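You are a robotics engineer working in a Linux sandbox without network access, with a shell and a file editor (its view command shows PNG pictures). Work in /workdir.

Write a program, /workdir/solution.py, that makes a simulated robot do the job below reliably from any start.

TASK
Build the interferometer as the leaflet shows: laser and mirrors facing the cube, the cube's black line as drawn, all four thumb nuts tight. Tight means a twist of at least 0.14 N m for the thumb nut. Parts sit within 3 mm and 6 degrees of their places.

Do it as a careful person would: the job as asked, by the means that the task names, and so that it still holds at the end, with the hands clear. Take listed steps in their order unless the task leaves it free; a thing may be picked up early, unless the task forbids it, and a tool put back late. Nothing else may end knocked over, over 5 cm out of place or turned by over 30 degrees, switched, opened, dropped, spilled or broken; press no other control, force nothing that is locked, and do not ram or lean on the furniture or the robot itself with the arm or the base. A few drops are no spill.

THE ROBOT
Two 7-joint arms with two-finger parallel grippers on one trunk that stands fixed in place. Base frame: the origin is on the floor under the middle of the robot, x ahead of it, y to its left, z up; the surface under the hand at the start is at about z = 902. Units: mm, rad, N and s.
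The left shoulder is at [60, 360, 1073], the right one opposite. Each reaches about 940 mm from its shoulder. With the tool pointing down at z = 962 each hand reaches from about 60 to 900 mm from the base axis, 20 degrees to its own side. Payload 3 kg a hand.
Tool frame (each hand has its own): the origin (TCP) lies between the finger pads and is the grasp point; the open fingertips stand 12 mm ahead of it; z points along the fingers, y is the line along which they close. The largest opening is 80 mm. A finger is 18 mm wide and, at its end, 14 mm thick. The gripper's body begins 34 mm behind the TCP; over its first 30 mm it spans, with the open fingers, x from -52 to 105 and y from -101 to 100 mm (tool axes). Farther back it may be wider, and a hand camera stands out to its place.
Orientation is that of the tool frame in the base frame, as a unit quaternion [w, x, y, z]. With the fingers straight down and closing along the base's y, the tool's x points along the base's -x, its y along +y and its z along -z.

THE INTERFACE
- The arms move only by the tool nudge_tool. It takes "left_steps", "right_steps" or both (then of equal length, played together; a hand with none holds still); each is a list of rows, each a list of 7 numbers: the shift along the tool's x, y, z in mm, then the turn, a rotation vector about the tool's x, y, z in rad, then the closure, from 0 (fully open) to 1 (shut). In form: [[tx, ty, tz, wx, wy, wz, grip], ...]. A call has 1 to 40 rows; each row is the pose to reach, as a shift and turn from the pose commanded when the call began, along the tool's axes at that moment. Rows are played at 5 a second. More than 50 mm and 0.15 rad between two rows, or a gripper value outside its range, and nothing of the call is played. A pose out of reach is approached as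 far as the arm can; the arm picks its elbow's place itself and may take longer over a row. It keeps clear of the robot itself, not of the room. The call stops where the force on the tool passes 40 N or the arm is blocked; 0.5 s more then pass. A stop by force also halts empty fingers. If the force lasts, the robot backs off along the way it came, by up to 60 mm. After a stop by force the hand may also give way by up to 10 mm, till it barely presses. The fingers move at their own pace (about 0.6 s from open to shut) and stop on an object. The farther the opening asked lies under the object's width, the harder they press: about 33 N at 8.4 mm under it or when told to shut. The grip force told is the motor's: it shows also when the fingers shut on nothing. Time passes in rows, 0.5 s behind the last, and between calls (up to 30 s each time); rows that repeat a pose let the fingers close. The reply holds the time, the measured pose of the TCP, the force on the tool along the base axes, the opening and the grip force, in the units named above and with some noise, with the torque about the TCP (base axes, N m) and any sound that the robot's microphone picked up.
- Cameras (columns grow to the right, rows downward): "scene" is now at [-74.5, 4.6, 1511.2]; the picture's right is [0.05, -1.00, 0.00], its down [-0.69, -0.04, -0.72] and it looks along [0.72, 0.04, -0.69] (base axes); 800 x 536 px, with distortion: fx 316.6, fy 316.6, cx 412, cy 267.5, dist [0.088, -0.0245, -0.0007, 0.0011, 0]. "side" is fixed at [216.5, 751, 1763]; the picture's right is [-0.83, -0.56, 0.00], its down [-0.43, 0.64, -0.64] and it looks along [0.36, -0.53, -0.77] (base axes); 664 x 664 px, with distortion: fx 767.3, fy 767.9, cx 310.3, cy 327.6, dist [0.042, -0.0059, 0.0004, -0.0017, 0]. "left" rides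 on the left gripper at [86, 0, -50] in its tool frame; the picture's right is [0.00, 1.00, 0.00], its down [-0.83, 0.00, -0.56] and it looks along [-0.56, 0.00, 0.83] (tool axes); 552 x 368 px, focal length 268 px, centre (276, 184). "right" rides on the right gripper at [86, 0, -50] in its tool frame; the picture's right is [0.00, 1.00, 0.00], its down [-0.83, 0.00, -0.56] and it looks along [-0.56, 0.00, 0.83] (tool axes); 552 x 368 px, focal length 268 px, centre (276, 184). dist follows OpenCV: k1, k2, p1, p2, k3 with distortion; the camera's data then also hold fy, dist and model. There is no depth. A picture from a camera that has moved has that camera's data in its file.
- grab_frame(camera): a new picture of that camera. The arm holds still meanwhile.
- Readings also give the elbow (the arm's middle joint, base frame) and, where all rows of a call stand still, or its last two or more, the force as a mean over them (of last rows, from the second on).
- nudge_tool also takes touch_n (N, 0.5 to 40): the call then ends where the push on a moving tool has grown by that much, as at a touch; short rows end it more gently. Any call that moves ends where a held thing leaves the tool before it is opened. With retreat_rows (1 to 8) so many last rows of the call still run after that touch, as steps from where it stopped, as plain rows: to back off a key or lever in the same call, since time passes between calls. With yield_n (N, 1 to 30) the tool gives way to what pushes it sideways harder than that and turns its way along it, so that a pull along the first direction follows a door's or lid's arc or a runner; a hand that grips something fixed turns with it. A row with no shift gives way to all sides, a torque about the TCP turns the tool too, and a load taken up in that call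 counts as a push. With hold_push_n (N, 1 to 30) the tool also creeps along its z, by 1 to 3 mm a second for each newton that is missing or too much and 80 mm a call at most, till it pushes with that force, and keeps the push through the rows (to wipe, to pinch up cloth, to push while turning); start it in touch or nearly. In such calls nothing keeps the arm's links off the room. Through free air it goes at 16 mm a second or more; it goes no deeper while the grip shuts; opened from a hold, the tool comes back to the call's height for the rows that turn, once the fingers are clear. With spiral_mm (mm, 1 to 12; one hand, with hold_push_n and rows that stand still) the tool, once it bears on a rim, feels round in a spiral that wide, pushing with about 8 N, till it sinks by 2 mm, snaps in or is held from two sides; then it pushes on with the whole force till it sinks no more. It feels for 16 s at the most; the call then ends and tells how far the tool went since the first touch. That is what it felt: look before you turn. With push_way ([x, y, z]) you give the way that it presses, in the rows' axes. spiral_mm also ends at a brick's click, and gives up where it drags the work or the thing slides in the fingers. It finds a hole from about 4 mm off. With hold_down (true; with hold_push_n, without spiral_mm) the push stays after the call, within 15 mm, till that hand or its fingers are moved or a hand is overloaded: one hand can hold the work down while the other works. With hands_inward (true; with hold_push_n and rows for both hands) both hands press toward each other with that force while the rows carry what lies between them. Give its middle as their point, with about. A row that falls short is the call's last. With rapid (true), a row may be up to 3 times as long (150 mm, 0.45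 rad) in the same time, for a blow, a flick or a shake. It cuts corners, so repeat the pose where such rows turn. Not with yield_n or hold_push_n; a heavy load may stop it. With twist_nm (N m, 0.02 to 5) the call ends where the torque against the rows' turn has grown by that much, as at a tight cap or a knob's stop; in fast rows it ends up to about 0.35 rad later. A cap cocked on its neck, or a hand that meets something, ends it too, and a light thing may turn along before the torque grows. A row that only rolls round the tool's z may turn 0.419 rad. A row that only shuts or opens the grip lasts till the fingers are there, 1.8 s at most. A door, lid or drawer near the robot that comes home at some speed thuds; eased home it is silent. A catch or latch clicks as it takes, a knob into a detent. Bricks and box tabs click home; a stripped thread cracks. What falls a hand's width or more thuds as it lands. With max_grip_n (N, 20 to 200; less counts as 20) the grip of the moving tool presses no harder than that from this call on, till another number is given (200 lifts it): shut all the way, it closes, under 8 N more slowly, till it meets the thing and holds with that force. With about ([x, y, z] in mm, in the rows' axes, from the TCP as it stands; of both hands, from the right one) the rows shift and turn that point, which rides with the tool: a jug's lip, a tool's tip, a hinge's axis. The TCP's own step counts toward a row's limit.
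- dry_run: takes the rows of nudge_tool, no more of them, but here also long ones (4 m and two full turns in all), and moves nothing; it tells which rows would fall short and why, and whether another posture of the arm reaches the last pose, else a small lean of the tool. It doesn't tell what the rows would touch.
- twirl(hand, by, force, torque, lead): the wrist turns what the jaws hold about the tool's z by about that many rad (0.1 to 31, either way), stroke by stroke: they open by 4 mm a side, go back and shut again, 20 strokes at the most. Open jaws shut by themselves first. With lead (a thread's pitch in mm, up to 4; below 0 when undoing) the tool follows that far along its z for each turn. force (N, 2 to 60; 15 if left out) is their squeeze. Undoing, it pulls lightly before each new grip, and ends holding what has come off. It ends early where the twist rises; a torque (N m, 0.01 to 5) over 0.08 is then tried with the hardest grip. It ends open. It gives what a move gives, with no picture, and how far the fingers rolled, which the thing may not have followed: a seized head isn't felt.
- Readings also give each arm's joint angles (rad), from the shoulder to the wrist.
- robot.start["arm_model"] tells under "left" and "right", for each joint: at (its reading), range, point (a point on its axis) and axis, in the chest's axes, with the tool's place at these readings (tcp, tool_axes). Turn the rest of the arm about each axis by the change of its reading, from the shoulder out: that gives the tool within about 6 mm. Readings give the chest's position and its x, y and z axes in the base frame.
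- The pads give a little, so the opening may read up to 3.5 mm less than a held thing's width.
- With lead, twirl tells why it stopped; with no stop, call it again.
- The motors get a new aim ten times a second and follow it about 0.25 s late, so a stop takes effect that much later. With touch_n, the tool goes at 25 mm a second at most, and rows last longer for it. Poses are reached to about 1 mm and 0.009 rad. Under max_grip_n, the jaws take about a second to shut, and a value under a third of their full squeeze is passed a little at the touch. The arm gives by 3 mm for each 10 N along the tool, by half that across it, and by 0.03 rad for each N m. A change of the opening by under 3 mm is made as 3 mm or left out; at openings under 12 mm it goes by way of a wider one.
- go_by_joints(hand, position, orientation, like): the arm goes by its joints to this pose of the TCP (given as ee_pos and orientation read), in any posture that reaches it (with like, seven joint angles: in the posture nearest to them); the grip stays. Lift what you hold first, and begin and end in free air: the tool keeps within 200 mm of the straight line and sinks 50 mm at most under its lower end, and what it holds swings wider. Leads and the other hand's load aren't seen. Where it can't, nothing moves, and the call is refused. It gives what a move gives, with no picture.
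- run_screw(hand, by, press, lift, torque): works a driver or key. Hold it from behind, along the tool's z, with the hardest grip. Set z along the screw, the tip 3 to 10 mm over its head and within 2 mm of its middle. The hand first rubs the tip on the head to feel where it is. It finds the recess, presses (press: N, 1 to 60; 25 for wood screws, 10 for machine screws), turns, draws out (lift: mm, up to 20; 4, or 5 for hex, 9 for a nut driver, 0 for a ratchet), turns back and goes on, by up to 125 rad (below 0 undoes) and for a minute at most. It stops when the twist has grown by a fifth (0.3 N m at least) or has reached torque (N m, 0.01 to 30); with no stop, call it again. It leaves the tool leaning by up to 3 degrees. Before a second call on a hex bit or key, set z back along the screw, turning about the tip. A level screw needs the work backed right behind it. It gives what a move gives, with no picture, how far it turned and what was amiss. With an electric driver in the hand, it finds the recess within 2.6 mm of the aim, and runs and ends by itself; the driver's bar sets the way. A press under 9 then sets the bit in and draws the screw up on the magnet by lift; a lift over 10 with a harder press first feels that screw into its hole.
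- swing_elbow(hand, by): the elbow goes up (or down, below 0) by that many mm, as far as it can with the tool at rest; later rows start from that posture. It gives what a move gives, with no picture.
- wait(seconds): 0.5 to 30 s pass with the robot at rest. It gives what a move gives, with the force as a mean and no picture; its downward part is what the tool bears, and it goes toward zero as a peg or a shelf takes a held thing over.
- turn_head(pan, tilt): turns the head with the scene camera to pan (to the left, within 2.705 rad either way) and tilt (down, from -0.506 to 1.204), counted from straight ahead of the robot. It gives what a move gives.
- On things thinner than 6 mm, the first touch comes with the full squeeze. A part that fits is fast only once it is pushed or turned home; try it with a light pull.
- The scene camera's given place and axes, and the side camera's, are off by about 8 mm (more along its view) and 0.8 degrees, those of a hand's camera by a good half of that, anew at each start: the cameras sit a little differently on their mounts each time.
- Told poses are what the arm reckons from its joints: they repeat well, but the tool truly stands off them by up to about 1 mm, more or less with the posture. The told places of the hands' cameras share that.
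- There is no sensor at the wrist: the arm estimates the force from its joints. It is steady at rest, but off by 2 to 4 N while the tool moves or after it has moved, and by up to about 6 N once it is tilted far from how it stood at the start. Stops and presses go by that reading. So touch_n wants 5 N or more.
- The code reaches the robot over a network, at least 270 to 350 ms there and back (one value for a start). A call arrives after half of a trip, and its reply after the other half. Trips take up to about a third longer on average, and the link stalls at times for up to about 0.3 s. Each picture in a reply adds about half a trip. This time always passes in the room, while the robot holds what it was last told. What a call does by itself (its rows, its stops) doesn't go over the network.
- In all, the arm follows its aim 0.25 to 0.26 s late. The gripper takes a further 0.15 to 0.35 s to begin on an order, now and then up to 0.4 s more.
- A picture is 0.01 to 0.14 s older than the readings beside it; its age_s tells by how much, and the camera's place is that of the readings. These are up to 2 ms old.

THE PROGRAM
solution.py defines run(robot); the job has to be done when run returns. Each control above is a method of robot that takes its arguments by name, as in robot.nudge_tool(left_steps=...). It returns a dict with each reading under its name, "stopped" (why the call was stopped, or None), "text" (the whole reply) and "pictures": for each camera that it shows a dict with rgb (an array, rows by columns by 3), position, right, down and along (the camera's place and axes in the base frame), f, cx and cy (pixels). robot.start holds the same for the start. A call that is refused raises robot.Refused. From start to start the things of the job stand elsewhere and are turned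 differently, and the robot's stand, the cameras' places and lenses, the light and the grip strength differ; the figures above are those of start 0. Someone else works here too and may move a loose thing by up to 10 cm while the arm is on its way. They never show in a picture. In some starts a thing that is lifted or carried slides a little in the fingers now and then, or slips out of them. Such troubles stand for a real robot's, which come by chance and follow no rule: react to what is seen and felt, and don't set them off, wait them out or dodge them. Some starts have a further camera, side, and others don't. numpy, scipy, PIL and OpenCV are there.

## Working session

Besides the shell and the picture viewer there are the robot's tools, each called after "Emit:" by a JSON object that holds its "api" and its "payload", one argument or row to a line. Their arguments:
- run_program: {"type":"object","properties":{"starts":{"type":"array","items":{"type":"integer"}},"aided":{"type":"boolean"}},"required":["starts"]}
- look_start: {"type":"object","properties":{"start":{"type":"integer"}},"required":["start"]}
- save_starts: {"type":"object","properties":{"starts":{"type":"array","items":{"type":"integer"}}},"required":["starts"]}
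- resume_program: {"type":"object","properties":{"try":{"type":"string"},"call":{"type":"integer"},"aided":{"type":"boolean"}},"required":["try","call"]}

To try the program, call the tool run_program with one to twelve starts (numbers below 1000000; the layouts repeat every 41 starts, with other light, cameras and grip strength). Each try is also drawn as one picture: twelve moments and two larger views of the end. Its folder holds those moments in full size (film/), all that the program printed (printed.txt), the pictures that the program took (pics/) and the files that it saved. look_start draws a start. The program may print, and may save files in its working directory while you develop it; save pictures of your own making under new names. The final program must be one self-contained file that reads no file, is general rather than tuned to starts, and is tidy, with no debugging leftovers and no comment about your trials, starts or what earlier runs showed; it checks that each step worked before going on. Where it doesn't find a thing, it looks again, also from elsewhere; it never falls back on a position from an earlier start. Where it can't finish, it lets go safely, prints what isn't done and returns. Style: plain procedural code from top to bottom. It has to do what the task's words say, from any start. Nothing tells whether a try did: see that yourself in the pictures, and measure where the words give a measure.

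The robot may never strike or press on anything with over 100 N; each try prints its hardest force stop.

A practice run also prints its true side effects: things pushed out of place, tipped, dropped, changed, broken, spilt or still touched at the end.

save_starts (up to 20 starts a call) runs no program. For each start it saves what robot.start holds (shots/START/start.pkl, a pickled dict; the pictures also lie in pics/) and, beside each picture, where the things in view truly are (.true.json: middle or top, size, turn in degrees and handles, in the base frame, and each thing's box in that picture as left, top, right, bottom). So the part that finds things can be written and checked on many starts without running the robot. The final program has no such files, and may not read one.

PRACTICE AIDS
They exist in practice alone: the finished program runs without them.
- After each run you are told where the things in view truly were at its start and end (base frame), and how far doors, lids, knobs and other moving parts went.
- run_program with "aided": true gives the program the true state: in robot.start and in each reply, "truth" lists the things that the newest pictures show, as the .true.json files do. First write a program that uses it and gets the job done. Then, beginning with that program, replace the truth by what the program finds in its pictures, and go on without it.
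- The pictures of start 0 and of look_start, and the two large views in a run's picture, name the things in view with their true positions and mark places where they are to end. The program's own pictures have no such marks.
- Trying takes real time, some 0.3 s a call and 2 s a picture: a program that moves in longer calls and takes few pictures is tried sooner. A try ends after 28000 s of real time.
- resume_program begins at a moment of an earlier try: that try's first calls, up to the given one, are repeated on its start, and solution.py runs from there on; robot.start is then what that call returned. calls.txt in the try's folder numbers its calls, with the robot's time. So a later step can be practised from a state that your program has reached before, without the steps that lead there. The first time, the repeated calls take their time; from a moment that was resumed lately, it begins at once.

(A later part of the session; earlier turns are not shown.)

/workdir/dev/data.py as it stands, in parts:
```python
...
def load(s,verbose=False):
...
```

Emit:
{"api": "run_program", "payload": {
  "starts": [59,60,61,62,63,64,65,66,67,69,70,82]
}}

```text
start 59: the program ran to its end; ended at 2442 s after 867 calls; force stops 0; side effects: none; picture: runs/034_start59/film.png
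truly, at the start (base frame, mm): cell mount middle [732.0, -406.0, 924.0], turned 70.0 degrees; cell mount middle [471.0, -213.0, 922.0], turned 167.0 degrees; mirror cell middle [810.0, -337.0, 933.0], turned -90.0 degrees; mirror cell middle [810.0, -392.0, 933.0], turned -90.0 degrees; lens cell middle [810.0, -282.0, 933.0], turned -90.0 degrees; lens holder middle [625.0, 501.0, 922.0], turned 56.0 degrees; prism table middle [517.0, 346.0, 916.0], turned 133.0 degrees; splitter cube middle [727.0, 239.0, 915.0], turned -149.0 degrees; viewing screen middle [469.0, 124.0, 934.0], turned 153.0 degrees; laser riser middle [654.0, 321.0, 917.0], turned -88.0 degrees; laser head middle [950.0, 319.0, 914.0], turned 152.0 degrees; clamp bridge middle [857.0, 270.0, 920.0], turned -115.0 degrees; thumb nut middle [636.0, -249.0, 912.0], turned 48.0 degrees; thumb nut middle [718.0, -256.0, 912.0], turned 132.0 degrees; thumb nut middle [609.0, -412.0, 912.0], turned 71.0 degrees; thumb nut middle [660.0, -367.0, 912.0], turned -84.0 degrees
truly, at the end (base frame, mm): cell mount middle [788.0, -37.0, 934.0], turned 0.0 degrees; cell mount middle [685.0, -140.0, 934.0], turned -90.0 degrees; mirror cell middle [760.0, -38.0, 959.0], turned 1.0 degrees; mirror cell middle [685.0, -112.0, 959.0], turned -90.0 degrees; lens cell middle [686.0, 29.0, 959.0], turned -90.0 degrees; lens holder middle [685.0, 28.0, 934.0], turned -90.0 degrees; prism table middle [685.0, -37.0, 928.0], turned 90.0 degrees; splitter cube middle [684.0, -37.0, 952.0], turned -90.0 degrees; viewing screen middle [612.0, -37.0, 946.0], turned 90.0 degrees; laser riser middle [685.0, 111.0, 927.0], turned -90.0 degrees; laser head middle [685.0, 106.0, 952.0], turned -90.0 degrees; clamp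 bridge middle [686.0, 110.0, 956.0], turned -90.0 degrees; thumb nut middle [812.0, -37.0, 932.0], turned -35.0 degrees; thumb nut middle [709.0, 110.0, 985.0], turned 107.0 degrees; thumb nut middle [685.0, -164.0, 932.0], turned 75.0 degrees; thumb nut middle [662.0, 110.0, 985.0], turned -88.0 degrees
Trouble: the mirror cell does not go into its place.
The interferometer is built.

start 60: the program ran to its end; ended at 2649 s after 958 calls; force stops 0; side effects: none; picture: runs/034_start60/film.png
truly, at the start (base frame, mm): cell mount middle [397.0, 34.0, 922.0], turned -40.0 degrees; cell mount middle [593.0, -227.0, 924.0], turned 63.0 degrees; mirror cell middle [692.0, -265.0, 933.0], turned -91.0 degrees; mirror cell middle [691.0, -320.0, 933.0], turned -91.0 degrees; lens cell middle [693.0, -210.0, 933.0], turned -91.0 degrees; lens holder middle [805.0, 355.0, 922.0], turned -28.0 degrees; prism table middle [597.0, 383.0, 918.0], turned 37.0 degrees; splitter cube middle [897.0, 448.0, 913.0], turned -144.0 degrees; viewing screen middle [367.0, 416.0, 934.0], turned -165.0 degrees; laser riser middle [565.0, 507.0, 917.0], turned -168.0 degrees; laser head middle [660.0, 469.0, 916.0], turned 40.0 degrees; clamp bridge middle [518.0, 393.0, 920.0], turned 101.0 degrees; thumb nut middle [357.0, -289.0, 910.0], turned 10.0 degrees; thumb nut middle [524.0, -197.0, 912.0], turned -21.0 degrees; thumb nut middle [440.0, -52.0, 910.0], turned 65.0 degrees; thumb nut middle [617.0, -132.0, 912.0], turned 21.0 degrees
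truly, at the end (base frame, mm): cell mount middle [688.0, 63.0, 934.0], turned 0.0 degrees; cell mount middle [585.0, -40.0, 934.0], turned -90.0 degrees; mirror cell middle [585.0, -11.0, 959.0], turned -90.0 degrees; mirror cell middle [659.0, 64.0, 959.0], turned 0.0 degrees; lens cell middle [585.0, 128.0, 959.0], turned -91.0 degrees; lens holder middle [585.0, 128.0, 934.0], turned -90.0 degrees; prism table middle [585.0, 63.0, 928.0], turned -90.0 degrees; splitter cube middle [585.0, 63.0, 952.0], turned -89.0 degrees; viewing screen middle [512.0, 63.0, 946.0], turned -90.0 degrees; laser riser middle [584.0, 211.0, 927.0], turned -90.0 degrees; laser head middle [585.0, 207.0, 952.0], turned -90.0 degrees; clamp bridge middle [585.0, 210.0, 956.0], turned 90.0 degrees; thumb nut middle [561.0, 210.0, 985.0], turned -148.0 degrees; thumb nut middle [585.0, -64.0, 932.0], turned -53.0 degrees; thumb nut middle [609.0, 210.0, 985.0], turned 13.0 degrees; thumb nut middle [712.0, 63.0, 932.0], turned 75.0 degrees
Trouble: the cell mount slipped out of the fingers.
Trouble: the cell mount is not where it should be.
Trouble: the cell mount is not where it should be.
Trouble: the laser head slipped out of the fingers.
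Trouble: the viewing screen is not where it should be.
The interferometer is built.

start 61: the program ran to its end; ended at 2368 s after 850 calls; force stops 0; side effects: none; picture: runs/034_start61/film.png
truly, at the start (base frame, mm): cell mount middle [648.0, -283.0, 924.0], turned 124.0 degrees; cell mount middle [405.0, -134.0, 922.0], turned 75.0 degrees; mirror cell middle [739.0, -364.0, 933.0], turned -91.0 degrees; mirror cell middle [739.0, -419.0, 933.0], turned -91.0 degrees; lens cell middle [740.0, -309.0, 933.0], turned -91.0 degrees; lens holder middle [738.0, 278.0, 924.0], turned 123.0 degrees; prism table middle [482.0, 263.0, 916.0], turned 0.0 degrees; splitter cube middle [423.0, 74.0, 913.0], turned -103.0 degrees; viewing screen middle [378.0, 334.0, 934.0], turned -172.0 degrees; laser riser middle [685.0, 379.0, 917.0], turned -34.0 degrees; laser head middle [603.0, 263.0, 916.0], turned 2.0 degrees; clamp bridge middle [849.0, 303.0, 918.0], turned 102.0 degrees; thumb nut middle [720.0, -200.0, 910.0], turned 127.0 degrees; thumb nut middle [401.0, -427.0, 910.0], turned 126.0 degrees; thumb nut middle [480.0, -360.0, 910.0], turned 138.0 degrees; thumb nut middle [616.0, -199.0, 911.0], turned -42.0 degrees
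truly, at the end (base frame, mm): cell mount middle [636.0, -141.0, 934.0], turned -90.0 degrees; cell mount middle [738.0, -37.0, 934.0], turned 0.0 degrees; mirror cell middle [636.0, -112.0, 959.0], turned -89.0 degrees; mirror cell middle [710.0, -37.0, 959.0], turned 0.0 degrees; lens cell middle [634.0, 29.0, 959.0], turned -90.0 degrees; lens holder middle [635.0, 28.0, 934.0], turned 90.0 degrees; prism table middle [635.0, -37.0, 928.0], turned -90.0 degrees; splitter cube middle [635.0, -38.0, 952.0], turned -90.0 degrees; viewing screen middle [562.0, -37.0, 946.0], turned 90.0 degrees; laser riser middle [635.0, 110.0, 927.0], turned -90.0 degrees; laser head middle [635.0, 105.0, 952.0], turned -90.0 degrees; clamp bridge middle [635.0, 110.0, 956.0], turned 90.0 degrees; thumb nut middle [659.0, 110.0, 985.0], turned 84.0 degrees; thumb nut middle [635.0, -164.0, 932.0], turned 143.0 degrees; thumb nut middle [762.0, -37.0, 932.0], turned 87.0 degrees; thumb nut middle [611.0, 110.0, 985.0], turned -109.0 degrees
Trouble: the cell mount slipped out of the fingers.
Trouble: the cell mount slipped out of the fingers.
The interferometer is built.

start 62: the program ran to its end; ended at 2497 s after 906 calls; force stops 0; side effects: none; picture: runs/034_start62/film.png
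truly, at the start (base frame, mm): cell mount middle [537.0, -218.0, 924.0], turned 166.0 degrees; cell mount middle [409.0, -65.0, 922.0], turned -28.0 degrees; mirror cell middle [696.0, -214.0, 933.0], turned -97.0 degrees; mirror cell middle [689.0, -269.0, 933.0], turned -97.0 degrees; lens cell middle [703.0, -160.0, 933.0], turned -97.0 degrees; lens holder middle [402.0, 232.0, 922.0], turned -151.0 degrees; prism table middle [514.0, 357.0, 918.0], turned 80.0 degrees; splitter cube middle [704.0, 396.0, 915.0], turned 112.0 degrees; viewing screen middle [475.0, 294.0, 936.0], turned -176.0 degrees; laser riser middle [855.0, 413.0, 915.0], turned -78.0 degrees; laser head middle [610.0, 344.0, 916.0], turned 22.0 degrees; clamp bridge middle [598.0, 545.0, 920.0], turned -40.0 degrees; thumb nut middle [372.0, -291.0, 910.0], turned 55.0 degrees; thumb nut middle [793.0, -386.0, 910.0], turned 164.0 degrees; thumb nut middle [699.0, -408.0, 910.0], turned -176.0 degrees; thumb nut middle [636.0, -384.0, 910.0], turned -29.0 degrees
truly, at the end (base frame, mm): cell mount middle [585.0, -40.0, 934.0], turned -90.0 degrees; cell mount middle [688.0, 63.0, 934.0], turned 0.0 degrees; mirror cell middle [586.0, -11.0, 959.0], turned -90.0 degrees; mirror cell middle [659.0, 63.0, 959.0], turned 1.0 degrees; lens cell middle [586.0, 129.0, 959.0], turned -90.0 degrees; lens holder middle [586.0, 128.0, 934.0], turned -90.0 degrees; prism table middle [586.0, 62.0, 928.0], turned -90.0 degrees; splitter cube middle [586.0, 62.0, 952.0], turned 90.0 degrees; viewing screen middle [512.0, 62.0, 946.0], turned 90.0 degrees; laser riser middle [585.0, 210.0, 927.0], turned 90.0 degrees; laser head middle [586.0, 206.0, 952.0], turned -90.0 degrees; clamp bridge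 middle [585.0, 210.0, 956.0], turned 89.0 degrees; thumb nut middle [562.0, 210.0, 985.0], turned -74.0 degrees; thumb nut middle [609.0, 210.0, 985.0], turned 60.0 degrees; thumb nut middle [712.0, 63.0, 932.0], turned 134.0 degrees; thumb nut middle [585.0, -64.0, 932.0], turned -38.0 degrees
Trouble: the right hand did not arrive (no room for the arm).
Trouble: the clamp bridge slipped out of the fingers.
The interferometer is built.

start 63: the program ran to its end; ended at 2330 s after 809 calls; force stops 0; side effects: none; picture: runs/034_start63/film.png
truly, at the start (base frame, mm): cell mount middle [463.0, -350.0, 922.0], turned -98.0 degrees; cell mount middle [606.0, -310.0, 924.0], turned 93.0 degrees; mirror cell middle [749.0, -254.0, 933.0], turned -90.0 degrees; mirror cell middle [749.0, -309.0, 933.0], turned -90.0 degrees; lens cell middle [749.0, -199.0, 933.0], turned -90.0 degrees; lens holder middle [460.0, 53.0, 922.0], turned 120.0 degrees; prism table middle [867.0, 360.0, 916.0], turned 103.0 degrees; splitter cube middle [486.0, 141.0, 913.0], turned -141.0 degrees; viewing screen middle [802.0, 425.0, 936.0], turned -20.0 degrees; laser riser middle [441.0, 445.0, 915.0], turned 172.0 degrees; laser head middle [704.0, 307.0, 916.0], turned -48.0 degrees; clamp bridge middle [668.0, 543.0, 918.0], turned 179.0 degrees; thumb nut middle [719.0, -456.0, 910.0], turned 165.0 degrees; thumb nut middle [452.0, -161.0, 910.0], turned -151.0 degrees; thumb nut middle [782.0, -380.0, 912.0], turned 42.0 degrees; thumb nut middle [593.0, -190.0, 912.0], turned 45.0 degrees
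truly, at the end (base frame, mm): cell mount middle [635.0, -90.0, 934.0], turned -90.0 degrees; cell mount middle [738.0, 13.0, 934.0], turned 0.0 degrees; mirror cell middle [635.0, -62.0, 959.0], turned -89.0 degrees; mirror cell middle [710.0, 12.0, 959.0], turned 0.0 degrees; lens cell middle [635.0, 77.0, 959.0], turned -90.0 degrees; lens holder middle [635.0, 78.0, 934.0], turned 90.0 degrees; prism table middle [635.0, 13.0, 928.0], turned -90.0 degrees; splitter cube middle [635.0, 14.0, 952.0], turned -90.0 degrees; viewing screen middle [562.0, 13.0, 946.0], turned -90.0 degrees; laser riser middle [634.0, 160.0, 927.0], turned 88.0 degrees; laser head middle [635.0, 156.0, 952.0], turned -91.0 degrees; clamp bridge middle [635.0, 160.0, 956.0], turned 90.0 degrees; thumb nut middle [635.0, -114.0, 932.0], turned -180.0 degrees; thumb nut middle [659.0, 160.0, 985.0], turned -148.0 degrees; thumb nut middle [612.0, 160.0, 985.0], turned 33.0 degrees; thumb nut middle [762.0, 13.0, 932.0], turned 69.0 degrees
The interferometer is built.

start 64: the program ran to its end; ended at 2609 s after 920 calls; force stops 0; side effects: none; picture: runs/034_start64/film.png
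truly, at the start (base frame, mm): cell mount middle [567.0, -331.0, 924.0], turned 71.0 degrees; cell mount middle [395.0, -219.0, 922.0], turned 56.0 degrees; mirror cell middle [664.0, -289.0, 933.0], turned -88.0 degrees; mirror cell middle [667.0, -344.0, 933.0], turned -88.0 degrees; lens cell middle [662.0, -234.0, 933.0], turned -88.0 degrees; lens holder middle [698.0, 331.0, 924.0], turned -120.0 degrees; prism table middle [552.0, 496.0, 918.0], turned 118.0 degrees; splitter cube middle [701.0, 452.0, 915.0], turned -93.0 degrees; viewing screen middle [633.0, 252.0, 936.0], turned 159.0 degrees; laser riser middle [480.0, 368.0, 917.0], turned -48.0 degrees; laser head middle [953.0, 409.0, 914.0], turned 59.0 degrees; clamp bridge middle [781.0, 359.0, 920.0], turned -104.0 degrees; thumb nut middle [430.0, 45.0, 910.0], turned -137.0 degrees; thumb nut middle [683.0, -456.0, 910.0], turned -108.0 degrees; thumb nut middle [498.0, -105.0, 910.0], turned -111.0 degrees; thumb nut middle [745.0, -338.0, 912.0], turned -57.0 degrees
truly, at the end (base frame, mm): cell mount middle [738.0, 12.0, 934.0], turned 0.0 degrees; cell mount middle [635.0, -91.0, 934.0], turned -89.0 degrees; mirror cell middle [635.0, -62.0, 959.0], turned -89.0 degrees; mirror cell middle [709.0, 12.0, 959.0], turned 0.0 degrees; lens cell middle [636.0, 78.0, 959.0], turned -90.0 degrees; lens holder middle [636.0, 78.0, 934.0], turned -89.0 degrees; prism table middle [635.0, 12.0, 928.0], turned 90.0 degrees; splitter cube middle [635.0, 12.0, 952.0], turned -90.0 degrees; viewing screen middle [562.0, 13.0, 946.0], turned 90.0 degrees; laser riser middle [635.0, 160.0, 927.0], turned -90.0 degrees; laser head middle [635.0, 156.0, 952.0], turned -90.0 degrees; clamp bridge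 middle [635.0, 160.0, 956.0], turned -90.0 degrees; thumb nut middle [762.0, 13.0, 932.0], turned -91.0 degrees; thumb nut middle [635.0, -114.0, 932.0], turned -112.0 degrees; thumb nut middle [659.0, 160.0, 985.0], turned -173.0 degrees; thumb nut middle [612.0, 160.0, 985.0], turned -45.0 degrees
Trouble: the mirror cell does not go into its place.
Trouble: the mirror cell is not where it should be.
The interferometer is built.

start 65: the program ran to its end; ended at 2536 s after 852 calls; force stops 0; side effects: none; picture: runs/034_start65/film.png
truly, at the start (base frame, mm): cell mount middle [590.0, -429.0, 924.0], turned 52.0 degrees; cell mount middle [365.0, -433.0, 922.0], turned 49.0 degrees; mirror cell middle [704.0, -380.0, 933.0], turned -109.0 degrees; mirror cell middle [686.0, -432.0, 933.0], turned -109.0 degrees; lens cell middle [721.0, -328.0, 933.0], turned -109.0 degrees; lens holder middle [622.0, 407.0, 924.0], turned 57.0 degrees; prism table middle [731.0, 314.0, 918.0], turned -47.0 degrees; splitter cube middle [494.0, -14.0, 913.0], turned 121.0 degrees; viewing screen middle [389.0, -5.0, 934.0], turned -15.0 degrees; laser riser middle [443.0, 269.0, 915.0], turned 81.0 degrees; laser head middle [930.0, 359.0, 914.0], turned 56.0 degrees; clamp bridge middle [685.0, 169.0, 920.0], turned -81.0 degrees; thumb nut middle [519.0, -136.0, 910.0], turned 3.0 degrees; thumb nut middle [397.0, -316.0, 910.0], turned 91.0 degrees; thumb nut middle [493.0, -81.0, 910.0], turned 173.0 degrees; thumb nut middle [946.0, -426.0, 910.0], turned -156.0 degrees
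truly, at the end (base frame, mm): cell mount middle [738.0, -87.0, 934.0], turned 0.0 degrees; cell mount middle [635.0, -190.0, 934.0], turned -90.0 degrees; mirror cell middle [635.0, -162.0, 959.0], turned -90.0 degrees; mirror cell middle [710.0, -88.0, 959.0], turned 0.0 degrees; lens cell middle [634.0, -22.0, 959.0], turned -90.0 degrees; lens holder middle [635.0, -22.0, 934.0], turned 90.0 degrees; prism table middle [635.0, -87.0, 928.0], turned -90.0 degrees; splitter cube middle [635.0, -88.0, 952.0], turned 90.0 degrees; viewing screen middle [562.0, -87.0, 946.0], turned -90.0 degrees; laser riser middle [636.0, 60.0, 927.0], turned 90.0 degrees; laser head middle [636.0, 56.0, 952.0], turned -90.0 degrees; clamp bridge middle [635.0, 60.0, 956.0], turned -90.0 degrees; thumb nut middle [635.0, -214.0, 932.0], turned 38.0 degrees; thumb nut middle [658.0, 60.0, 985.0], turned 90.0 degrees; thumb nut middle [762.0, -87.0, 932.0], turned 20.0 degrees; thumb nut middle [611.0, 60.0, 985.0], turned 166.0 degrees
Trouble: the laser head slipped out of the fingers.
The interferometer is built.

start 66: the program ran to its end; ended at 2269 s after 802 calls; force stops 0; side effects: none; picture: runs/034_start66/film.png
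truly, at the start (base frame, mm): cell mount middle [502.0, -285.0, 924.0], turned 83.0 degrees; cell mount middle [378.0, -264.0, 922.0], turned 177.0 degrees; mirror cell middle [709.0, -264.0, 933.0], turned -91.0 degrees; mirror cell middle [708.0, -319.0, 933.0], turned -91.0 degrees; lens cell middle [710.0, -209.0, 933.0], turned -91.0 degrees; lens holder middle [438.0, 93.0, 922.0], turned 76.0 degrees; prism table middle [501.0, 415.0, 918.0], turned -33.0 degrees; splitter cube middle [501.0, 252.0, 915.0], turned -93.0 degrees; viewing screen middle [403.0, 174.0, 934.0], turned 15.0 degrees; laser riser middle [619.0, 344.0, 917.0], turned -23.0 degrees; laser head middle [802.0, 318.0, 914.0], turned -144.0 degrees; clamp bridge middle [529.0, 335.0, 920.0], turned 159.0 degrees; thumb nut middle [394.0, 10.0, 910.0], turned -160.0 degrees; thumb nut middle [355.0, -131.0, 910.0], turned -102.0 degrees; thumb nut middle [389.0, -88.0, 910.0], turned 172.0 degrees; thumb nut middle [631.0, -269.0, 912.0], turned 172.0 degrees
truly, at the end (base frame, mm): cell mount middle [688.0, 13.0, 934.0], turned 0.0 degrees; cell mount middle [585.0, -90.0, 934.0], turned -90.0 degrees; mirror cell middle [586.0, -62.0, 959.0], turned -90.0 degrees; mirror cell middle [659.0, 13.0, 959.0], turned 0.0 degrees; lens cell middle [584.0, 78.0, 959.0], turned -90.0 degrees; lens holder middle [585.0, 78.0, 934.0], turned 90.0 degrees; prism table middle [585.0, 13.0, 928.0], turned 90.0 degrees; splitter cube middle [585.0, 12.0, 952.0], turned -90.0 degrees; viewing screen middle [512.0, 13.0, 946.0], turned -90.0 degrees; laser riser middle [585.0, 161.0, 927.0], turned -90.0 degrees; laser head middle [584.0, 156.0, 952.0], turned -90.0 degrees; clamp bridge middle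 [584.0, 160.0, 956.0], turned 90.0 degrees; thumb nut middle [609.0, 160.0, 985.0], turned -162.0 degrees; thumb nut middle [585.0, -114.0, 932.0], turned -119.0 degrees; thumb nut middle [712.0, 13.0, 932.0], turned 87.0 degrees; thumb nut middle [562.0, 160.0, 985.0], turned 149.0 degrees
Trouble: the splitter cube is not where it should be.
The interferometer is built.

start 67: the program ran to its end; ended at 2333 s after 806 calls; force stops 0; side effects: none; picture: runs/034_start67/film.png
truly, at the start (base frame, mm): cell mount middle [578.0, -323.0, 924.0], turned 110.0 degrees; cell mount middle [397.0, -416.0, 922.0], turned -174.0 degrees; mirror cell middle [728.0, -379.0, 933.0], turned -93.0 degrees; mirror cell middle [726.0, -434.0, 933.0], turned -93.0 degrees; lens cell middle [731.0, -324.0, 933.0], turned -93.0 degrees; lens holder middle [391.0, 45.0, 922.0], turned -5.0 degrees; prism table middle [709.0, 185.0, 918.0], turned 59.0 degrees; splitter cube middle [459.0, 7.0, 913.0], turned 149.0 degrees; viewing screen middle [482.0, 195.0, 934.0], turned -67.0 degrees; laser riser middle [714.0, 268.0, 917.0], turned -5.0 degrees; laser head middle [886.0, 230.0, 914.0], turned -116.0 degrees; clamp bridge middle [392.0, 310.0, 918.0], turned 78.0 degrees; thumb nut middle [757.0, -569.0, 910.0], turned -29.0 degrees; thumb nut middle [404.0, -252.0, 910.0], turned 55.0 degrees; thumb nut middle [467.0, -443.0, 910.0], turned 21.0 degrees; thumb nut middle [725.0, -502.0, 912.0], turned 81.0 degrees
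truly, at the end (base frame, mm): cell mount middle [738.0, -87.0, 934.0], turned 0.0 degrees; cell mount middle [635.0, -190.0, 934.0], turned -90.0 degrees; mirror cell middle [635.0, -162.0, 959.0], turned -90.0 degrees; mirror cell middle [710.0, -87.0, 959.0], turned 0.0 degrees; lens cell middle [635.0, -22.0, 959.0], turned -91.0 degrees; lens holder middle [635.0, -22.0, 934.0], turned -91.0 degrees; prism table middle [635.0, -87.0, 928.0], turned 90.0 degrees; splitter cube middle [635.0, -87.0, 952.0], turned 90.0 degrees; viewing screen middle [562.0, -87.0, 946.0], turned -90.0 degrees; laser riser middle [635.0, 59.0, 927.0], turned -90.0 degrees; laser head middle [635.0, 55.0, 952.0], turned -90.0 degrees; clamp bridge middle [635.0, 60.0, 956.0], turned 90.0 degrees; thumb nut middle [612.0, 60.0, 985.0], turned -47.0 degrees; thumb nut middle [635.0, -214.0, 932.0], turned 9.0 degrees; thumb nut middle [762.0, -87.0, 932.0], turned -29.0 degrees; thumb nut middle [659.0, 60.0, 985.0], turned 74.0 degrees
Trouble: the cell mount is not where it should be.
The interferometer is built.

start 69: the program ran to its end; ended at 2545 s after 903 calls; force stops 0; side effects: none; picture: runs/034_start69/film.png
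truly, at the start (base frame, mm): cell mount middle [483.0, -427.0, 922.0], turned -100.0 degrees; cell mount middle [966.0, -277.0, 922.0], turned 54.0 degrees; mirror cell middle [810.0, -287.0, 933.0], turned -90.0 degrees; mirror cell middle [810.0, -342.0, 933.0], turned -90.0 degrees; lens cell middle [810.0, -232.0, 933.0], turned -90.0 degrees; lens holder middle [526.0, -18.0, 922.0], turned -119.0 degrees; prism table middle [442.0, 411.0, 916.0], turned -174.0 degrees; splitter cube middle [440.0, 53.0, 913.0], turned 129.0 degrees; viewing screen middle [610.0, 545.0, 934.0], turned 163.0 degrees; laser riser middle [524.0, 318.0, 917.0], turned -45.0 degrees; laser head middle [729.0, 338.0, 916.0], turned 145.0 degrees; clamp bridge middle [744.0, 426.0, 920.0], turned 136.0 degrees; thumb nut middle [507.0, -289.0, 910.0], turned 153.0 degrees; thumb nut middle [500.0, 43.0, 910.0], turned -96.0 degrees; thumb nut middle [649.0, -236.0, 912.0], turned 111.0 degrees; thumb nut middle [717.0, -207.0, 912.0], turned -6.0 degrees
truly, at the end (base frame, mm): cell mount middle [789.0, 13.0, 934.0], turned 0.0 degrees; cell mount middle [685.0, -90.0, 934.0], turned -89.0 degrees; mirror cell middle [684.0, -62.0, 959.0], turned -89.0 degrees; mirror cell middle [761.0, 13.0, 959.0], turned 1.0 degrees; lens cell middle [685.0, 78.0, 959.0], turned -89.0 degrees; lens holder middle [685.0, 78.0, 934.0], turned -90.0 degrees; prism table middle [685.0, 13.0, 928.0], turned 90.0 degrees; splitter cube middle [685.0, 12.0, 952.0], turned 90.0 degrees; viewing screen middle [612.0, 13.0, 946.0], turned 90.0 degrees; laser riser middle [685.0, 161.0, 927.0], turned -90.0 degrees; laser head middle [685.0, 156.0, 952.0], turned -90.0 degrees; clamp bridge middle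 [685.0, 160.0, 956.0], turned 90.0 degrees; thumb nut middle [709.0, 160.0, 985.0], turned 77.0 degrees; thumb nut middle [812.0, 13.0, 932.0], turned 115.0 degrees; thumb nut middle [685.0, -114.0, 932.0], turned 92.0 degrees; thumb nut middle [662.0, 160.0, 985.0], turned -32.0 degrees
The interferometer is built.

start 70: the program ran to its end; ended at 2710 s after 1047 calls; force stops 0; side effects: none; picture: runs/034_start70/film.png
truly, at the start (base frame, mm): cell mount middle [467.0, 246.0, 922.0], turned 124.0 degrees; cell mount middle [442.0, 118.0, 922.0], turned 125.0 degrees; mirror cell middle [699.0, -184.0, 933.0], turned -52.0 degrees; mirror cell middle [732.0, -228.0, 933.0], turned -52.0 degrees; lens cell middle [665.0, -141.0, 933.0], turned -52.0 degrees; lens holder middle [761.0, 488.0, 924.0], turned 19.0 degrees; prism table middle [565.0, 384.0, 918.0], turned -23.0 degrees; splitter cube middle [573.0, 655.0, 913.0], turned -103.0 degrees; viewing screen middle [445.0, 488.0, 934.0], turned -81.0 degrees; laser riser middle [676.0, 525.0, 917.0], turned -129.0 degrees; laser head middle [456.0, 384.0, 914.0], turned 145.0 degrees; clamp bridge middle [760.0, 398.0, 920.0], turned 31.0 degrees; thumb nut middle [764.0, -47.0, 912.0], turned -16.0 degrees; thumb nut middle [586.0, -104.0, 912.0], turned -113.0 degrees; thumb nut middle [891.0, -164.0, 910.0], turned 161.0 degrees; thumb nut middle [453.0, -330.0, 910.0], turned 37.0 degrees
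truly, at the end (base frame, mm): cell mount middle [635.0, 10.0, 934.0], turned -90.0 degrees; cell mount middle [739.0, 113.0, 934.0], turned 0.0 degrees; mirror cell middle [634.0, 38.0, 959.0], turned -90.0 degrees; mirror cell middle [710.0, 113.0, 959.0], turned 1.0 degrees; lens cell middle [635.0, 178.0, 959.0], turned 91.0 degrees; lens holder middle [635.0, 178.0, 934.0], turned -89.0 degrees; prism table middle [635.0, 113.0, 928.0], turned -90.0 degrees; splitter cube middle [635.0, 114.0, 952.0], turned -90.0 degrees; viewing screen middle [562.0, 113.0, 946.0], turned -90.0 degrees; laser riser middle [635.0, 260.0, 927.0], turned -90.0 degrees; laser head middle [636.0, 256.0, 952.0], turned -90.0 degrees; clamp bridge middle [635.0, 260.0, 956.0], turned -90.0 degrees; thumb nut middle [612.0, 260.0, 985.0], turned -64.0 degrees; thumb nut middle [635.0, -14.0, 932.0], turned 180.0 degrees; thumb nut middle [659.0, 260.0, 985.0], turned -172.0 degrees; thumb nut middle [762.0, 113.0, 932.0], turned 114.0 degrees
Trouble: the cell mount is not where it should be.
Trouble: the mirror cell does not go into its place.
Trouble: the thumb nut is not where it should be.
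The interferometer is built.

start 82: the program ran to its end; ended at 2505 s after 906 calls; force stops 0; side effects: none; picture: runs/034_start82/film.png
truly, at the start (base frame, mm): cell mount middle [403.0, -149.0, 922.0], turned -177.0 degrees; cell mount middle [541.0, -442.0, 924.0], turned -156.0 degrees; mirror cell middle [705.0, -363.0, 933.0], turned -89.0 degrees; mirror cell middle [706.0, -418.0, 933.0], turned -89.0 degrees; lens cell middle [704.0, -308.0, 933.0], turned -89.0 degrees; lens holder middle [372.0, 424.0, 922.0], turned -154.0 degrees; prism table middle [380.0, 207.0, 916.0], turned -71.0 degrees; splitter cube middle [409.0, 90.0, 913.0], turned -69.0 degrees; viewing screen middle [626.0, 445.0, 936.0], turned 63.0 degrees; laser riser middle [748.0, 455.0, 917.0], turned 99.0 degrees; laser head middle [640.0, 316.0, 916.0], turned 67.0 degrees; clamp bridge middle [549.0, 235.0, 920.0], turned 154.0 degrees; thumb nut middle [363.0, -213.0, 910.0], turned 71.0 degrees; thumb nut middle [543.0, -258.0, 912.0], turned -81.0 degrees; thumb nut middle [663.0, -215.0, 912.0], turned -99.0 degrees; thumb nut middle [369.0, -322.0, 910.0], turned 7.0 degrees
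truly, at the end (base frame, mm): cell mount middle [688.0, -37.0, 934.0], turned 0.0 degrees; cell mount middle [585.0, -140.0, 934.0], turned -90.0 degrees; mirror cell middle [584.0, -112.0, 959.0], turned -90.0 degrees; mirror cell middle [659.0, -38.0, 959.0], turned 0.0 degrees; lens cell middle [584.0, 27.0, 959.0], turned -91.0 degrees; lens holder middle [585.0, 28.0, 934.0], turned 89.0 degrees; prism table middle [585.0, -38.0, 928.0], turned 90.0 degrees; splitter cube middle [585.0, -38.0, 952.0], turned -90.0 degrees; viewing screen middle [512.0, -37.0, 946.0], turned 90.0 degrees; laser riser middle [585.0, 111.0, 927.0], turned 90.0 degrees; laser head middle [585.0, 106.0, 952.0], turned -90.0 degrees; clamp bridge middle [585.0, 110.0, 956.0], turned 90.0 degrees; thumb nut middle [585.0, -164.0, 932.0], turned 45.0 degrees; thumb nut middle [712.0, -37.0, 932.0], turned -151.0 degrees; thumb nut middle [562.0, 110.0, 985.0], turned -160.0 degrees; thumb nut middle [609.0, 110.0, 985.0], turned 32.0 degrees
Trouble: the thumb nut slipped out of the fingers.
Trouble: the mirror cell slipped out of the fingers.
Trouble: the laser head slipped out of the fingers.
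Trouble: the thumb nut slipped out of the fingers.
The interferometer is built.
```

```bash
cd /workdir; for s in 59 64 70; do echo == $s; grep -n -B16 -A12 "does not go into" runs/034_start$s/log.txt | cut -c1-200; done
```

```text
== 59
99-  held 8.6 0.54 69.0 [-1.4  0.1  9.   0.1 -6.4  0. ]
100-  held 8.6 0.61 76.0 [ 6.3 -0.1  0.2 -0.5 -7.  -0.2]
101-  held 8.6 0.66 74.0 [ 2.2  0.1  1.4 -0.6 -3.7 -0.1]
102-  SLID 43 0.66 [ 2.2  0.1  1.4 -0.6 -3.7 -0.1]
103-  target 44 0.99 535.0 [-1.2  0.8 -0.8] [-0.2 -0.2 -0.  -0.  -0.   0.2]
104-   lower stopped in row 16 (right hand): the force on the tool changed by as much as was asked; the commanded pose now lies on the row's line, as far along as the tool got 15.75 [-1.7, -1.2, 1.7]
105-  SPIRAL 12.75 None [-6.06  1.93  6.22] [-1.1  5.8  5.5  1.1 -1.2 -0.5]
106-   lower stopped in row 6 (right hand): the force on the tool changed by as much as was asked; the commanded pose now lies on the row's line, as far along as the tool got 7.95 [-1.1, 0.8, -0.3]
107-  gap 4.95 [-1.1, 0.8, -0.3]
108-  held 8.6 0.53 70.0 [-0.1 -0.2 -0.1  0.1 -0.3 -0.2]
109-  held 8.6 0.68 70.0 [-0.   0.  -0.  -0.1 -0.2 -0.1]
110-  target 45 0.99 499.0 [-0.87  0.4  -0.49] [-0.2 -0.7 -0.   0.1 -0.   0.4]
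111-   lower stopped in row 11 (right hand): the force on the tool changed by as much as was asked; the commanded pose now lies on the row's line, as far along as the tool got 21.35 [0.4, -0.2, 0.4]
112-  SPIRAL 18.35 stopped in row 2 (right hand): it sank and bears again, or is held from two sides; the commanded pose is now the measured one [-2.06  1.08  6.07] [-1.3  0.8 12.   0.1  0.1  0.1]
113-   lower stopped in row 5 (right hand): the force on the tool changed by as much as was asked; the commanded pose now lies on the row's line, as far along as the tool got 14.85 [-0.5, -0.3, -0.8]
114-  gap 11.85 [-0.5, -0.3, -0.8]
115:TROUBLE (4,): the mirror cell does not go into its place 368 [-178.1  465.   322.4] [ 73.5  -8.3 112.3]
116-  fit 46 0.73 106.0 [ 1.4 -1.  -0.2  0.9  0.1 -0.2]
117-  ways 8.0 [-0. -0.  0.  8.] [8] red
118-4 mirror cell right True 0.92 40.0 [-2.89  0.   44.21] tilts [8. 8.]  
119-  fit 47 0.58 86.0 [-0.3 -0.5 -0.5  0.   0.1 -1.4]
120-  fit 48 0.72 168.0 [-1.8 -0.9 -1.1 -1.1  1.   0.7]
121-  held 39.8 0.32 53.0 [-0.4  0.  -0.1 -0.   0.1  0. ]
122-  held 39.8 0.57 91.0 [ 0.1  0.4  0.2 -0.2  0.7 -0.2]
123-  held 39.8 0.74 90.0 [ 0.   0.4  0.1 -0.2  0.2 -0.1]
124-  target 50 0.73 693.0 [-0.18  0.34 -0.37] [-1.  -0.6 -0.1  0.1  0.   0.5]
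125-   lower stopped in row 9 (right hand): the force on the tool changed by as much as was asked; the commanded pose now lies on the row's line, as far along as the tool got 25.52 [-0.8, 0.1, -1.6]
126-  SPIRAL 22.52 stopped in row 2 (right hand): it sank and bears again, or is held from two sides; the commanded pose is now the measured one [-5.5   0.7  24.29] [-1.6 -0.3 -2.3 -0.   0.  -0.3]
127-  gap -2.28 [-0.9, -0.3, 2.0]
== 64
133-  held 8.6 0.53 76.0 [-1.9  0.  -2.1 -0.2  5.4  0. ]
134-  SLID 47 0.59 [-1.7  0.  -0.5 -0.4  3.3  0. ]
135-  held 8.6 0.47 76.0 [-0. -0. -0. -0. -0. -0.]
136-  held 8.6 0.46 76.0 [ 0.1 -0.  -1.1  0.1  0.9 -0.1]
137-  held 8.6 0.55 83.0 [ 5.7 -0.2  0.3  0.4 -7.9 -0.3]
138-  held 8.6 0.65 82.0 [ 4.  -0.1 -1.5  0.6 -4.2 -0.3]
139-  held 8.6 0.63 78.0 [ 1.5 -0.  -1.2  0.4 -1.  -0.1]
140-  held 8.6 0.61 78.0 [ 0.9 -0.  -2.2  0.4  1.  -0.1]
141-  held 8.6 0.59 84.0 [  7.   -0.2   2.5   0.5 -11.3  -0.3]
142-  held 8.6 0.58 80.0 [ 2.4 -0.1  2.4  0.5 -5.6 -0.2]
143-  SLID 48 0.65 [ 4.  -0.1 -1.5  0.6 -4.2 -0.3]
144-  target 49 0.98 528.0 [-0.04  0.24 -0.97] [-0.1 -0.4 -0.   0.  -0.   0.4]
145-   lower stopped in row 13 (right hand): the force on the tool changed by as much as was asked; the commanded pose now lies on the row's line, as far along as the tool got 17.67 [-1.3, 0.5, 1.4]
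146-  SPIRAL 14.67 None [-3.54 -1.76  2.97] [ 1.1  2.4 11.3 -1.   0.7  0.3]
147-   lower stopped in row 7 (right hand): the force on the tool changed by as much as was asked; the commanded pose now lies on the row's line, as far along as the tool got 12.87 [-3.9, 1.0, -0.3]
148-  gap 9.87 [-3.9, 1.0, -0.3]
149:TROUBLE (4,): the mirror cell does not go into its place 368 [-129.   414.6  320.6] [ 76.5   8.6 106.3]
150-  fit 50 0.59 106.0 [ 0.9  0.3 -0.1 -0.2 -1.4 -0.6]
151-  ways 8.0 [-0. -0.  0.  8.] [8] red
152-4 mirror cell left True 0.39 9.0 [ 0.  0. 43.] tilts [2. 0.]  
153-  fit 51 0.51 106.0 [ 0.1 -2.5  0.1  0.6  0.6 -0.4]
154-TROUBLE (4,): the mirror cell is not where it should be 381 [-170.   120.3   91.5] [-130.1 -439.8  319.9]
155-  ways 0.0 [-15.  -0.   0.  57.] [0] red
156-  found mirror cell 1.02 [-169.9  103.5  -12.1   -0.1    0.3    1.7]
157-4 mirror cell left True 0.64 40.0 [-0.   0.  45.4] tilts [0. 0.]  
158-  fit 53 0.87 176.0 [ 0.7  0.3  0.1  0.2 -0.7  0.2]
159-  fit 54 0.83 332.0 [ 0.7 -0.1 -0.5  0.  -0.3 -0.1]
160-  held 39.5 0.68 124.0 [ 0.2 -0.   0.  -0.1 -0.2  0.1]
161-  held 39.5 0.57 124.0 [-0.1 -0.   0.1  0.   0.   0. ]
== 70
103-   lower stopped in row 5 (right hand): the force on the tool changed by as much as was asked; the commanded pose now lies on the row's line, as far along as the tool got 8.11 [0.1, -1.1, 0.4]
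104-  gap 5.11 [0.1, -1.1, 0.4]
105-  held 8.6 0.91 64.0 [-0.1  0.1  0.  -0.1  0.1  0. ]
106-  held 8.6 0.89 64.0 [ 0.  -0.   0.   0.3 -0.  -0. ]
107-  target 50 0.91 443.0 [0.5  0.77 0.21] [-0.1 -0.2 -0.   0.1 -0.1  0.5]
108-   lower stopped in row 9 (right hand): the force on the tool changed by as much as was asked; the commanded pose now lies on the row's line, as far along as the tool got 24.49 [-1.3, -0.2, 0.5]
109-  SPIRAL 21.49 stopped in row 2 (right hand): it sank and bears again, or is held from two sides; the commanded pose is now the measured one [-2.68  0.33 15.49] [-0.8  4.1  6.4  0.6  0.9 -0.7]
110-   lower stopped in row 5 (right hand): the force on the tool changed by as much as was asked; the commanded pose now lies on the row's line, as far along as the tool got 8.99 [-0.1, 0.1, 1.1]
111-  gap 5.99 [-0.1, 0.1, 1.1]
112-  held 8.6 0.89 64.0 [-0.1  0.1 -0.  -0.1  0.1  0. ]
113-  held 8.6 0.76 64.0 [ 0.  -0.   0.   0.2  0.1 -0. ]
114-  target 51 0.96 446.0 [0.21 0.81 0.4 ] [-0.3 -0.1 -0.   0.1 -0.   0.4]
115-   lower stopped in row 9 (right hand): the force on the tool changed by as much as was asked; the commanded pose now lies on the row's line, as far along as the tool got 24.28 [-1.2, 0.3, 0.5]
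116-  SPIRAL 21.28 stopped in row 2 (right hand): it sank and bears again, or is held from two sides; the commanded pose is now the measured one [-2.04 -0.37 16.64] [ 0.1  4.1  4.9  0.2  0.2 -0.3]
117-   lower stopped in row 5 (right hand): the force on the tool changed by as much as was asked; the commanded pose now lies on the row's line, as far along as the tool got 7.78 [-0.1, -0.1, 0.3]
118-  gap 4.78 [-0.1, -0.1, 0.3]
119:TROUBLE (5,): the mirror cell does not go into its place 448 [-128.4  314.3  320.6] [ -3.1 -74.9 108.5]
120-  fit 52 0.89 106.0 [-0.4 -3.5 -0.5  0.4 -0.3  1.4]
121-  ways 8.0 [-0. -0.  0.  8.] [8] red
122-5 mirror cell left True 0.42 9.0 [ 0.  0. 43.] tilts [0. 0.]  
123-  fit 53 0.94 106.0 [ 0.1 -0.9  0.6  0.1  0.6 -0.8]
124-  fit 54 0.94 212.0 [ 0.  -0.6  0.7 -1.3 -0.1 -0.1]
125-  held 8.6 0.89 86.0 [ 0.1 -0.3 -0.   0.   0.  -0.3]
126-  held 8.6 0.72 86.0 [ 0.2  0.   0.1  0.1 -0.2 -0.1]
127-  held 8.6 0.79 86.0 [ 0.1 -0.  -0.1 -0.   0.2 -0.1]
128-  target 56 0.96 463.0 [ 0.03  0.23 -0.98] [ 0.1 -0.2 -0.1 -0.  -0.1  0.1]
129-   lower stopped in row 21 (left hand): the force on the tool changed by as much as was asked; the commanded pose now lies on the row's line, as far along as the tool got 5.49 [1.5, 0.8, 2.2]
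130-  gap 2.49 [1.5, 0.8, 2.2]
131-  fit 57 0.86 76.0 [-1.1  1.2  0.2  0.7  0.7 -0. ]
```

```bash
cd /workdir && cat src/p2.py; python3 - <<'P'
import json,glob
f=sorted(glob.glob('/workdir/shots/*/pics/*scene*.true.json'))[0]
d=json.load(open(f)); 
t=d['things'] if isinstance(d,dict) and 'things' in d else d
for x in (t if isinstance(t,list) else t.items()):
    if 'lens' in str(x) or 'place' in str(x): print(x)
P
```

```text
# The kit. Each part's origin is the middle of its underside. 'turns' is its symmetry about z. A 'marked' part has
# faces that differ only in their marks. 'meets' is where a part first meets its seat, and 'thread' how far a nut
# is screwed down. A grip is a closing axis and the box that can be pinched along it.

def through(places, top, radius=3.5):
    """Both rims of upright holes through a part."""
    return [(2, place, radius, level, side) for place in places for level, side in ((0, -1), (top, 1))]


def make_cell(colour, turns, optic_sides):
    body = (-4.5, 4.5, -20, 20, 0, 54)
    return make_model([body], holes=[(0, (0, 20), 13.5, 4.5 * side, side) for side in optic_sides],
                      colour=colour, turns=turns, marked=True,
                      grips=[(0, body[:4] + (38, 54)), (0, body[:4] + (0, 4)), (1, body)])


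CUBE = (-12.7, 12.7, -12.7, 12.7, 0, 25.4)
TRIANGLE = [(14, -8.3, 28), (14, 8.3, 28), (28.4, 0, 28)]
MODELS = {
    'cell mount': make_model(
        [(-37.5, 37.4, -19.8, 19.8, 0, 10), (-37.5, -20, -23.8, 23.8, 10, 19.7), (-23.9, -20, -20.6, 20.6, 19.7, 45)]
        + mirrored((-37.5, -20, 20.6, 23.8, 19.7, 45), [1]) + mirrored((-37.5, -34, 15.4, 20.6, 19.7, 45), [1]),
        [(0, (-13.9, 37), 4.8, -20, -11), (0, (13.8, 25), 4.8, -20, -11)], through([(-4.4, 0), (23.6, 0)], 10),
        colour='black', turns=1, meets=(23.6, 0, 0),
        grips=[(1, (-37.5, -20, -24, 24, 10, 45)), (1, (-5, 37, -20, 20, 0, 10)), (0, (-37.7, -19.7, -24, 24, 10, 45)),
               (2, (-5, 37, -20, 20, 0, 10))]),
    'lens holder': make_model(
        [(-11.8, 11.8, -23.85, 23.85, 0, 20)] + mirrored((-8.85, 8.85, 20.6, 23.85, 20, 45), [1])
        + mirrored((5.1, 8.85, 15.3, 20.6, 20, 45), [0, 1]), holes=through([(0, -14), (0, 14)], 20),
        colour='black', turns=2,
        grips=[(1, (-9, 9, -24, 24, 0, 45)), (0, (-12, 12, -24, 24, 0, 20)), (0, (-9, 9, -24, 24, 30, 45))]),
    'prism table': make_model(
        [(-16.4, 16.4, -27, 27, 0, 27.3)] + mirrored((13.5, 16.3, -16.3, 16.3, 27.3, 32), [0])
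        + mirrored((-13.5, 13.5, 13.5, 16.3, 27.3, 32), [1]), holes=through([(0, -21), (0, 21)], 27.3),
        colour='brass', turns=2, grips=[(0, (-16.5, 16.5, -27, 27, 0, 32)), (1, (-16.5, 16.5, -27, 27, 0, 27))]),
    'splitter cube': make_model(
        [CUBE],
        marks=[((-11 + side, -11 - side, 25.4), (11 + side, 11 - side, 25.4), UP, FLAT) for side in (-1.05, 1.05)],
        colour='white', turns=2, marked=True, grips=[(axis, CUBE) for axis in range(3)]),
    'viewing screen': make_model(
        [(-40, 40, -12, 12, 0, 11.5), (-26, 26, -2, 2, 11.5, 68)], holes=through([(-32.5, 0), (32.5, 0)], 11.5),
        colour='white', coloured_above=12, turns=2,
        grips=[(1, (-26, 26, -2, 2, 25, 68)), (0, (-26, 26, -2, 2, 20, 68)), (1, (-40, 40, -12, 12, 0, 11.5))]),
    'laser riser': make_model(
        [(-35.9, 35.9, -29.5, 29.5, 0, 26.1)] + mirrored((33, 35.9, -17.5, 17.5, 26.1, 31), [0])
        + mirrored((14.3, 33, 14.75, 17.5, 26.1, 31), [0, 1]), holes=through([(0, -23.5), (0, 23.5)], 26.1),
        colour='slate', turns=2, grips=[(1, (-36, 36, -29.5, 29.5, 0, 26)), (0, (-36, 36, -29.5, 29.5, 0, 26))]),
    'laser head': make_model(
        [(-31.8, 31.8, -13.7, 13.7, 0, 28)], [(0, (0, 14), 6.8, 31.8, 39.5)],
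        marks=[(TRIANGLE[k - 1], TRIANGLE[k], UP, FLAT) for k in range(3)], colour='green', turns=1, marked=True,
        grips=[(1, (-32, 32, -14, 14, 0, 28)), (2, (-32, 32, -14, 14, 0, 28)), (0, (-31.8, 39.5, -6, 6, 8, 20))]),
    'clamp bridge': make_model(
        [(-8.8, 8.8, -30.9, 30.9, 28.5, 36)] + mirrored((-8.8, 8.8, 15.8, 30.9, 0, 28.5), [1]),
        holes=through([(0, -23.5), (0, 23.5)], 36), colour='orange', turns=2,
        grips=[(1, (-9, 9, -31, 31, 0, 36)), (0, (-9, 9, -31, 31, 0, 36))]),
    'thumb nut': make_model(
        rods=[(2, (0, 0), 6.5, 0, 9), (2, (0, 0), 10.6, 9, 21)], holes=through([(0, 0)], 21, 3), spacing=1.5,
        colour='brass', turns=24, thread=6, grips=[(1, (-5, 5, -11, 11, 9, 21))]),
    'mirror cell': make_cell('red', 1, [-1]),
    'lens cell': make_cell('blue', 2, [-1, 1]),
}
RACK_BOX, RACK_FLOOR = (-80, 80, -30, 30, 0, 20), 4
RACK_SLOTS = {'lens cell': [-55], 'mirror cell': [0, 55]}
RACK = make_model([RACK_BOX], spacing=4.)

# Colours as ranges of log(brightness / table's brightness), log(red / green) and log(green / blue).
COLOURS = {
    'red': [(-9, 9), (.62, 9), (-.2, .42)],
    'orange': [(-9, 9), (.42, .85), (.45, 9)],
    'brass': [(-9, 9), (.05, .4), (.4, 9)],
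    'green': [(-9, 9), (-9, -.3), (.1, 9)],
    'blue': [(-9, 9), (-9, -.15), (-9, -.22)],
    'black': [(-9, 0), (-.25, .3), (-.25, .35)],
    'slate': [(.2, 1.6), (-.2, -.01), (-.15, .08)],
    'white': [(.4, 9), (-.3, .15), (-.1, .28)],
}

# The bench in the plate's frame, whose origin is the red cross on its top face.
PLATE_AREA = (-100, 150, -150, 200)
MAT_AREAS = [(-125, 175, 220, 475), (-125, 175, -425, -170)]
WORK_AREA = (-380, 425, -531, 582)
POSTS, POST_RADIUS = [(-378, 610), (-378, -560)], 17
FURNITURE = [((-999, 999, 593, 999), 30), ((-999, 999, -999, -543), 30), ((440, 999, 360, 560), 200)] + [
    ((x - POST_RADIUS, x + POST_RADIUS, y - POST_RADIUS, y + POST_RADIUS), 999) for x, y in POSTS]
TABLE_LEVEL, MAT_LEVEL = -12., -10.
PINS = [(21, 0), (-21, 0), (14, 65), (-14, 65), (-73, 32.5), (-73, -32.5), (99.4, 0), (0, -99.4)]
STUDS = [((127.4, 0), 25), ((0, -127.4), 25), ((23.5, 147), 78), ((-23.5, 147), 78)]
PLATE_CORNERS = [(-99.5, -149.5, 0), (149.7, -149.5, 0), (149.7, 199.7, 0), (-99.5, 199.7, 0)]
PLATE = make_model(
    rods=[(2, pin, 3, 0, 8) for pin in PINS] + [(2, stud, 2.8, 0, top) for stud, top in STUDS], spacing=4.,
    marks=[(PLATE_CORNERS[k - 1], PLATE_CORNERS[k], turn([0, 0, k * np.pi / 2]) @ [1, 0, .2], FLAT) for k in range(4)]
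    + [((-70, 0, 0), (73, 0, 0), UP, LINE), ((0, -73, 0), (0, 105, 0), UP, LINE)])
PLATE['edges'] = PLATE['edges'][PLATE['edges'][:, 12] != CONVEX]
PLATE['pieces'] = [piece + 2 * UP for piece in PLATE['pieces']]  # pins and studs end in tapered tips
PLATE_BODY = make_model([PLATE_AREA + (TABLE_LEVEL, -.5)], spacing=100.)

# The leaflet leans back from its lower edge and stands on a sheet. It is looked for behind the plate.
LEAFLET_AREA = (-1, 205, -213, 213)
LEAFLET_LEAN = frame(turn([0, .525, 0]))
LEAFLET = make_model([(.5, 3, -210, 210, 0, 300)], spacing=6.)
LEAFLET['edges'] = LEAFLET['edges'][LEAFLET['edges'][:, 0] == .5]
BEHIND_PLATE = upright(184, 25, TABLE_LEVEL)

# The leaflet's steps: the part, its place, how far it is lowered from its first touch, and the step that it sits in.
QUARTER = np.pi / 2
STEPS = [
    ('cell mount', upright(103.8, 0, 0), 27, None),
    ('cell mount', upright(0, -103.8, 0, -QUARTER), 27, None),
    ('thumb nut', upright(127.4, 0, 10), 17, None),
    ('thumb nut', upright(0, -127.4, 10), 17, None),
    ('mirror cell', upright(74.9, 0, 20), 25, 0),
    ('mirror cell', upright(0, -74.9, 20, -QUARTER), 25, 1),
    ('prism table', upright(0, 0, 0, QUARTER), 10, None),
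    ('splitter cube', upright(0, 0, 27.3, QUARTER), 5, 6),
    ('laser riser', upright(0, 147, 0, QUARTER), 80, None),
    ('laser head', upright(0, 147, 26.1, -QUARTER), 5, 8),
    ('clamp bridge', upright(0, 147, 26.1, QUARTER), 54, None),
    ('thumb nut', upright(23.5, 147, 62.1), 18, None),
    ('thumb nut', upright(-23.5, 147, 62.1), 18, None),
    ('lens holder', upright(0, 65, 0, QUARTER), 10, None),
    ('lens cell', upright(0, 65, 20, QUARTER), 25, 13),
    ('viewing screen', upright(-73, 0, 0, QUARTER), 10, None),
]


{'name': 'lens cell', 'centre': [704.0, -308.0, 933.0], 'size': [9.0, 40.0, 54.0], 'yaw': -89.0, 'tilt': 0, 'foot_top_z': [906.0, 960.0], 'box': [523, 221, 532, 240]}
{'name': 'lens holder', 'centre': [372.0, 424.0, 922.0], 'size': [24.0, 48.0, 45.0], 'yaw': -154.0, 'tilt': 0, 'foot_top_z': [900.0, 945.0], 'box': [220, 302, 251, 328]}
```

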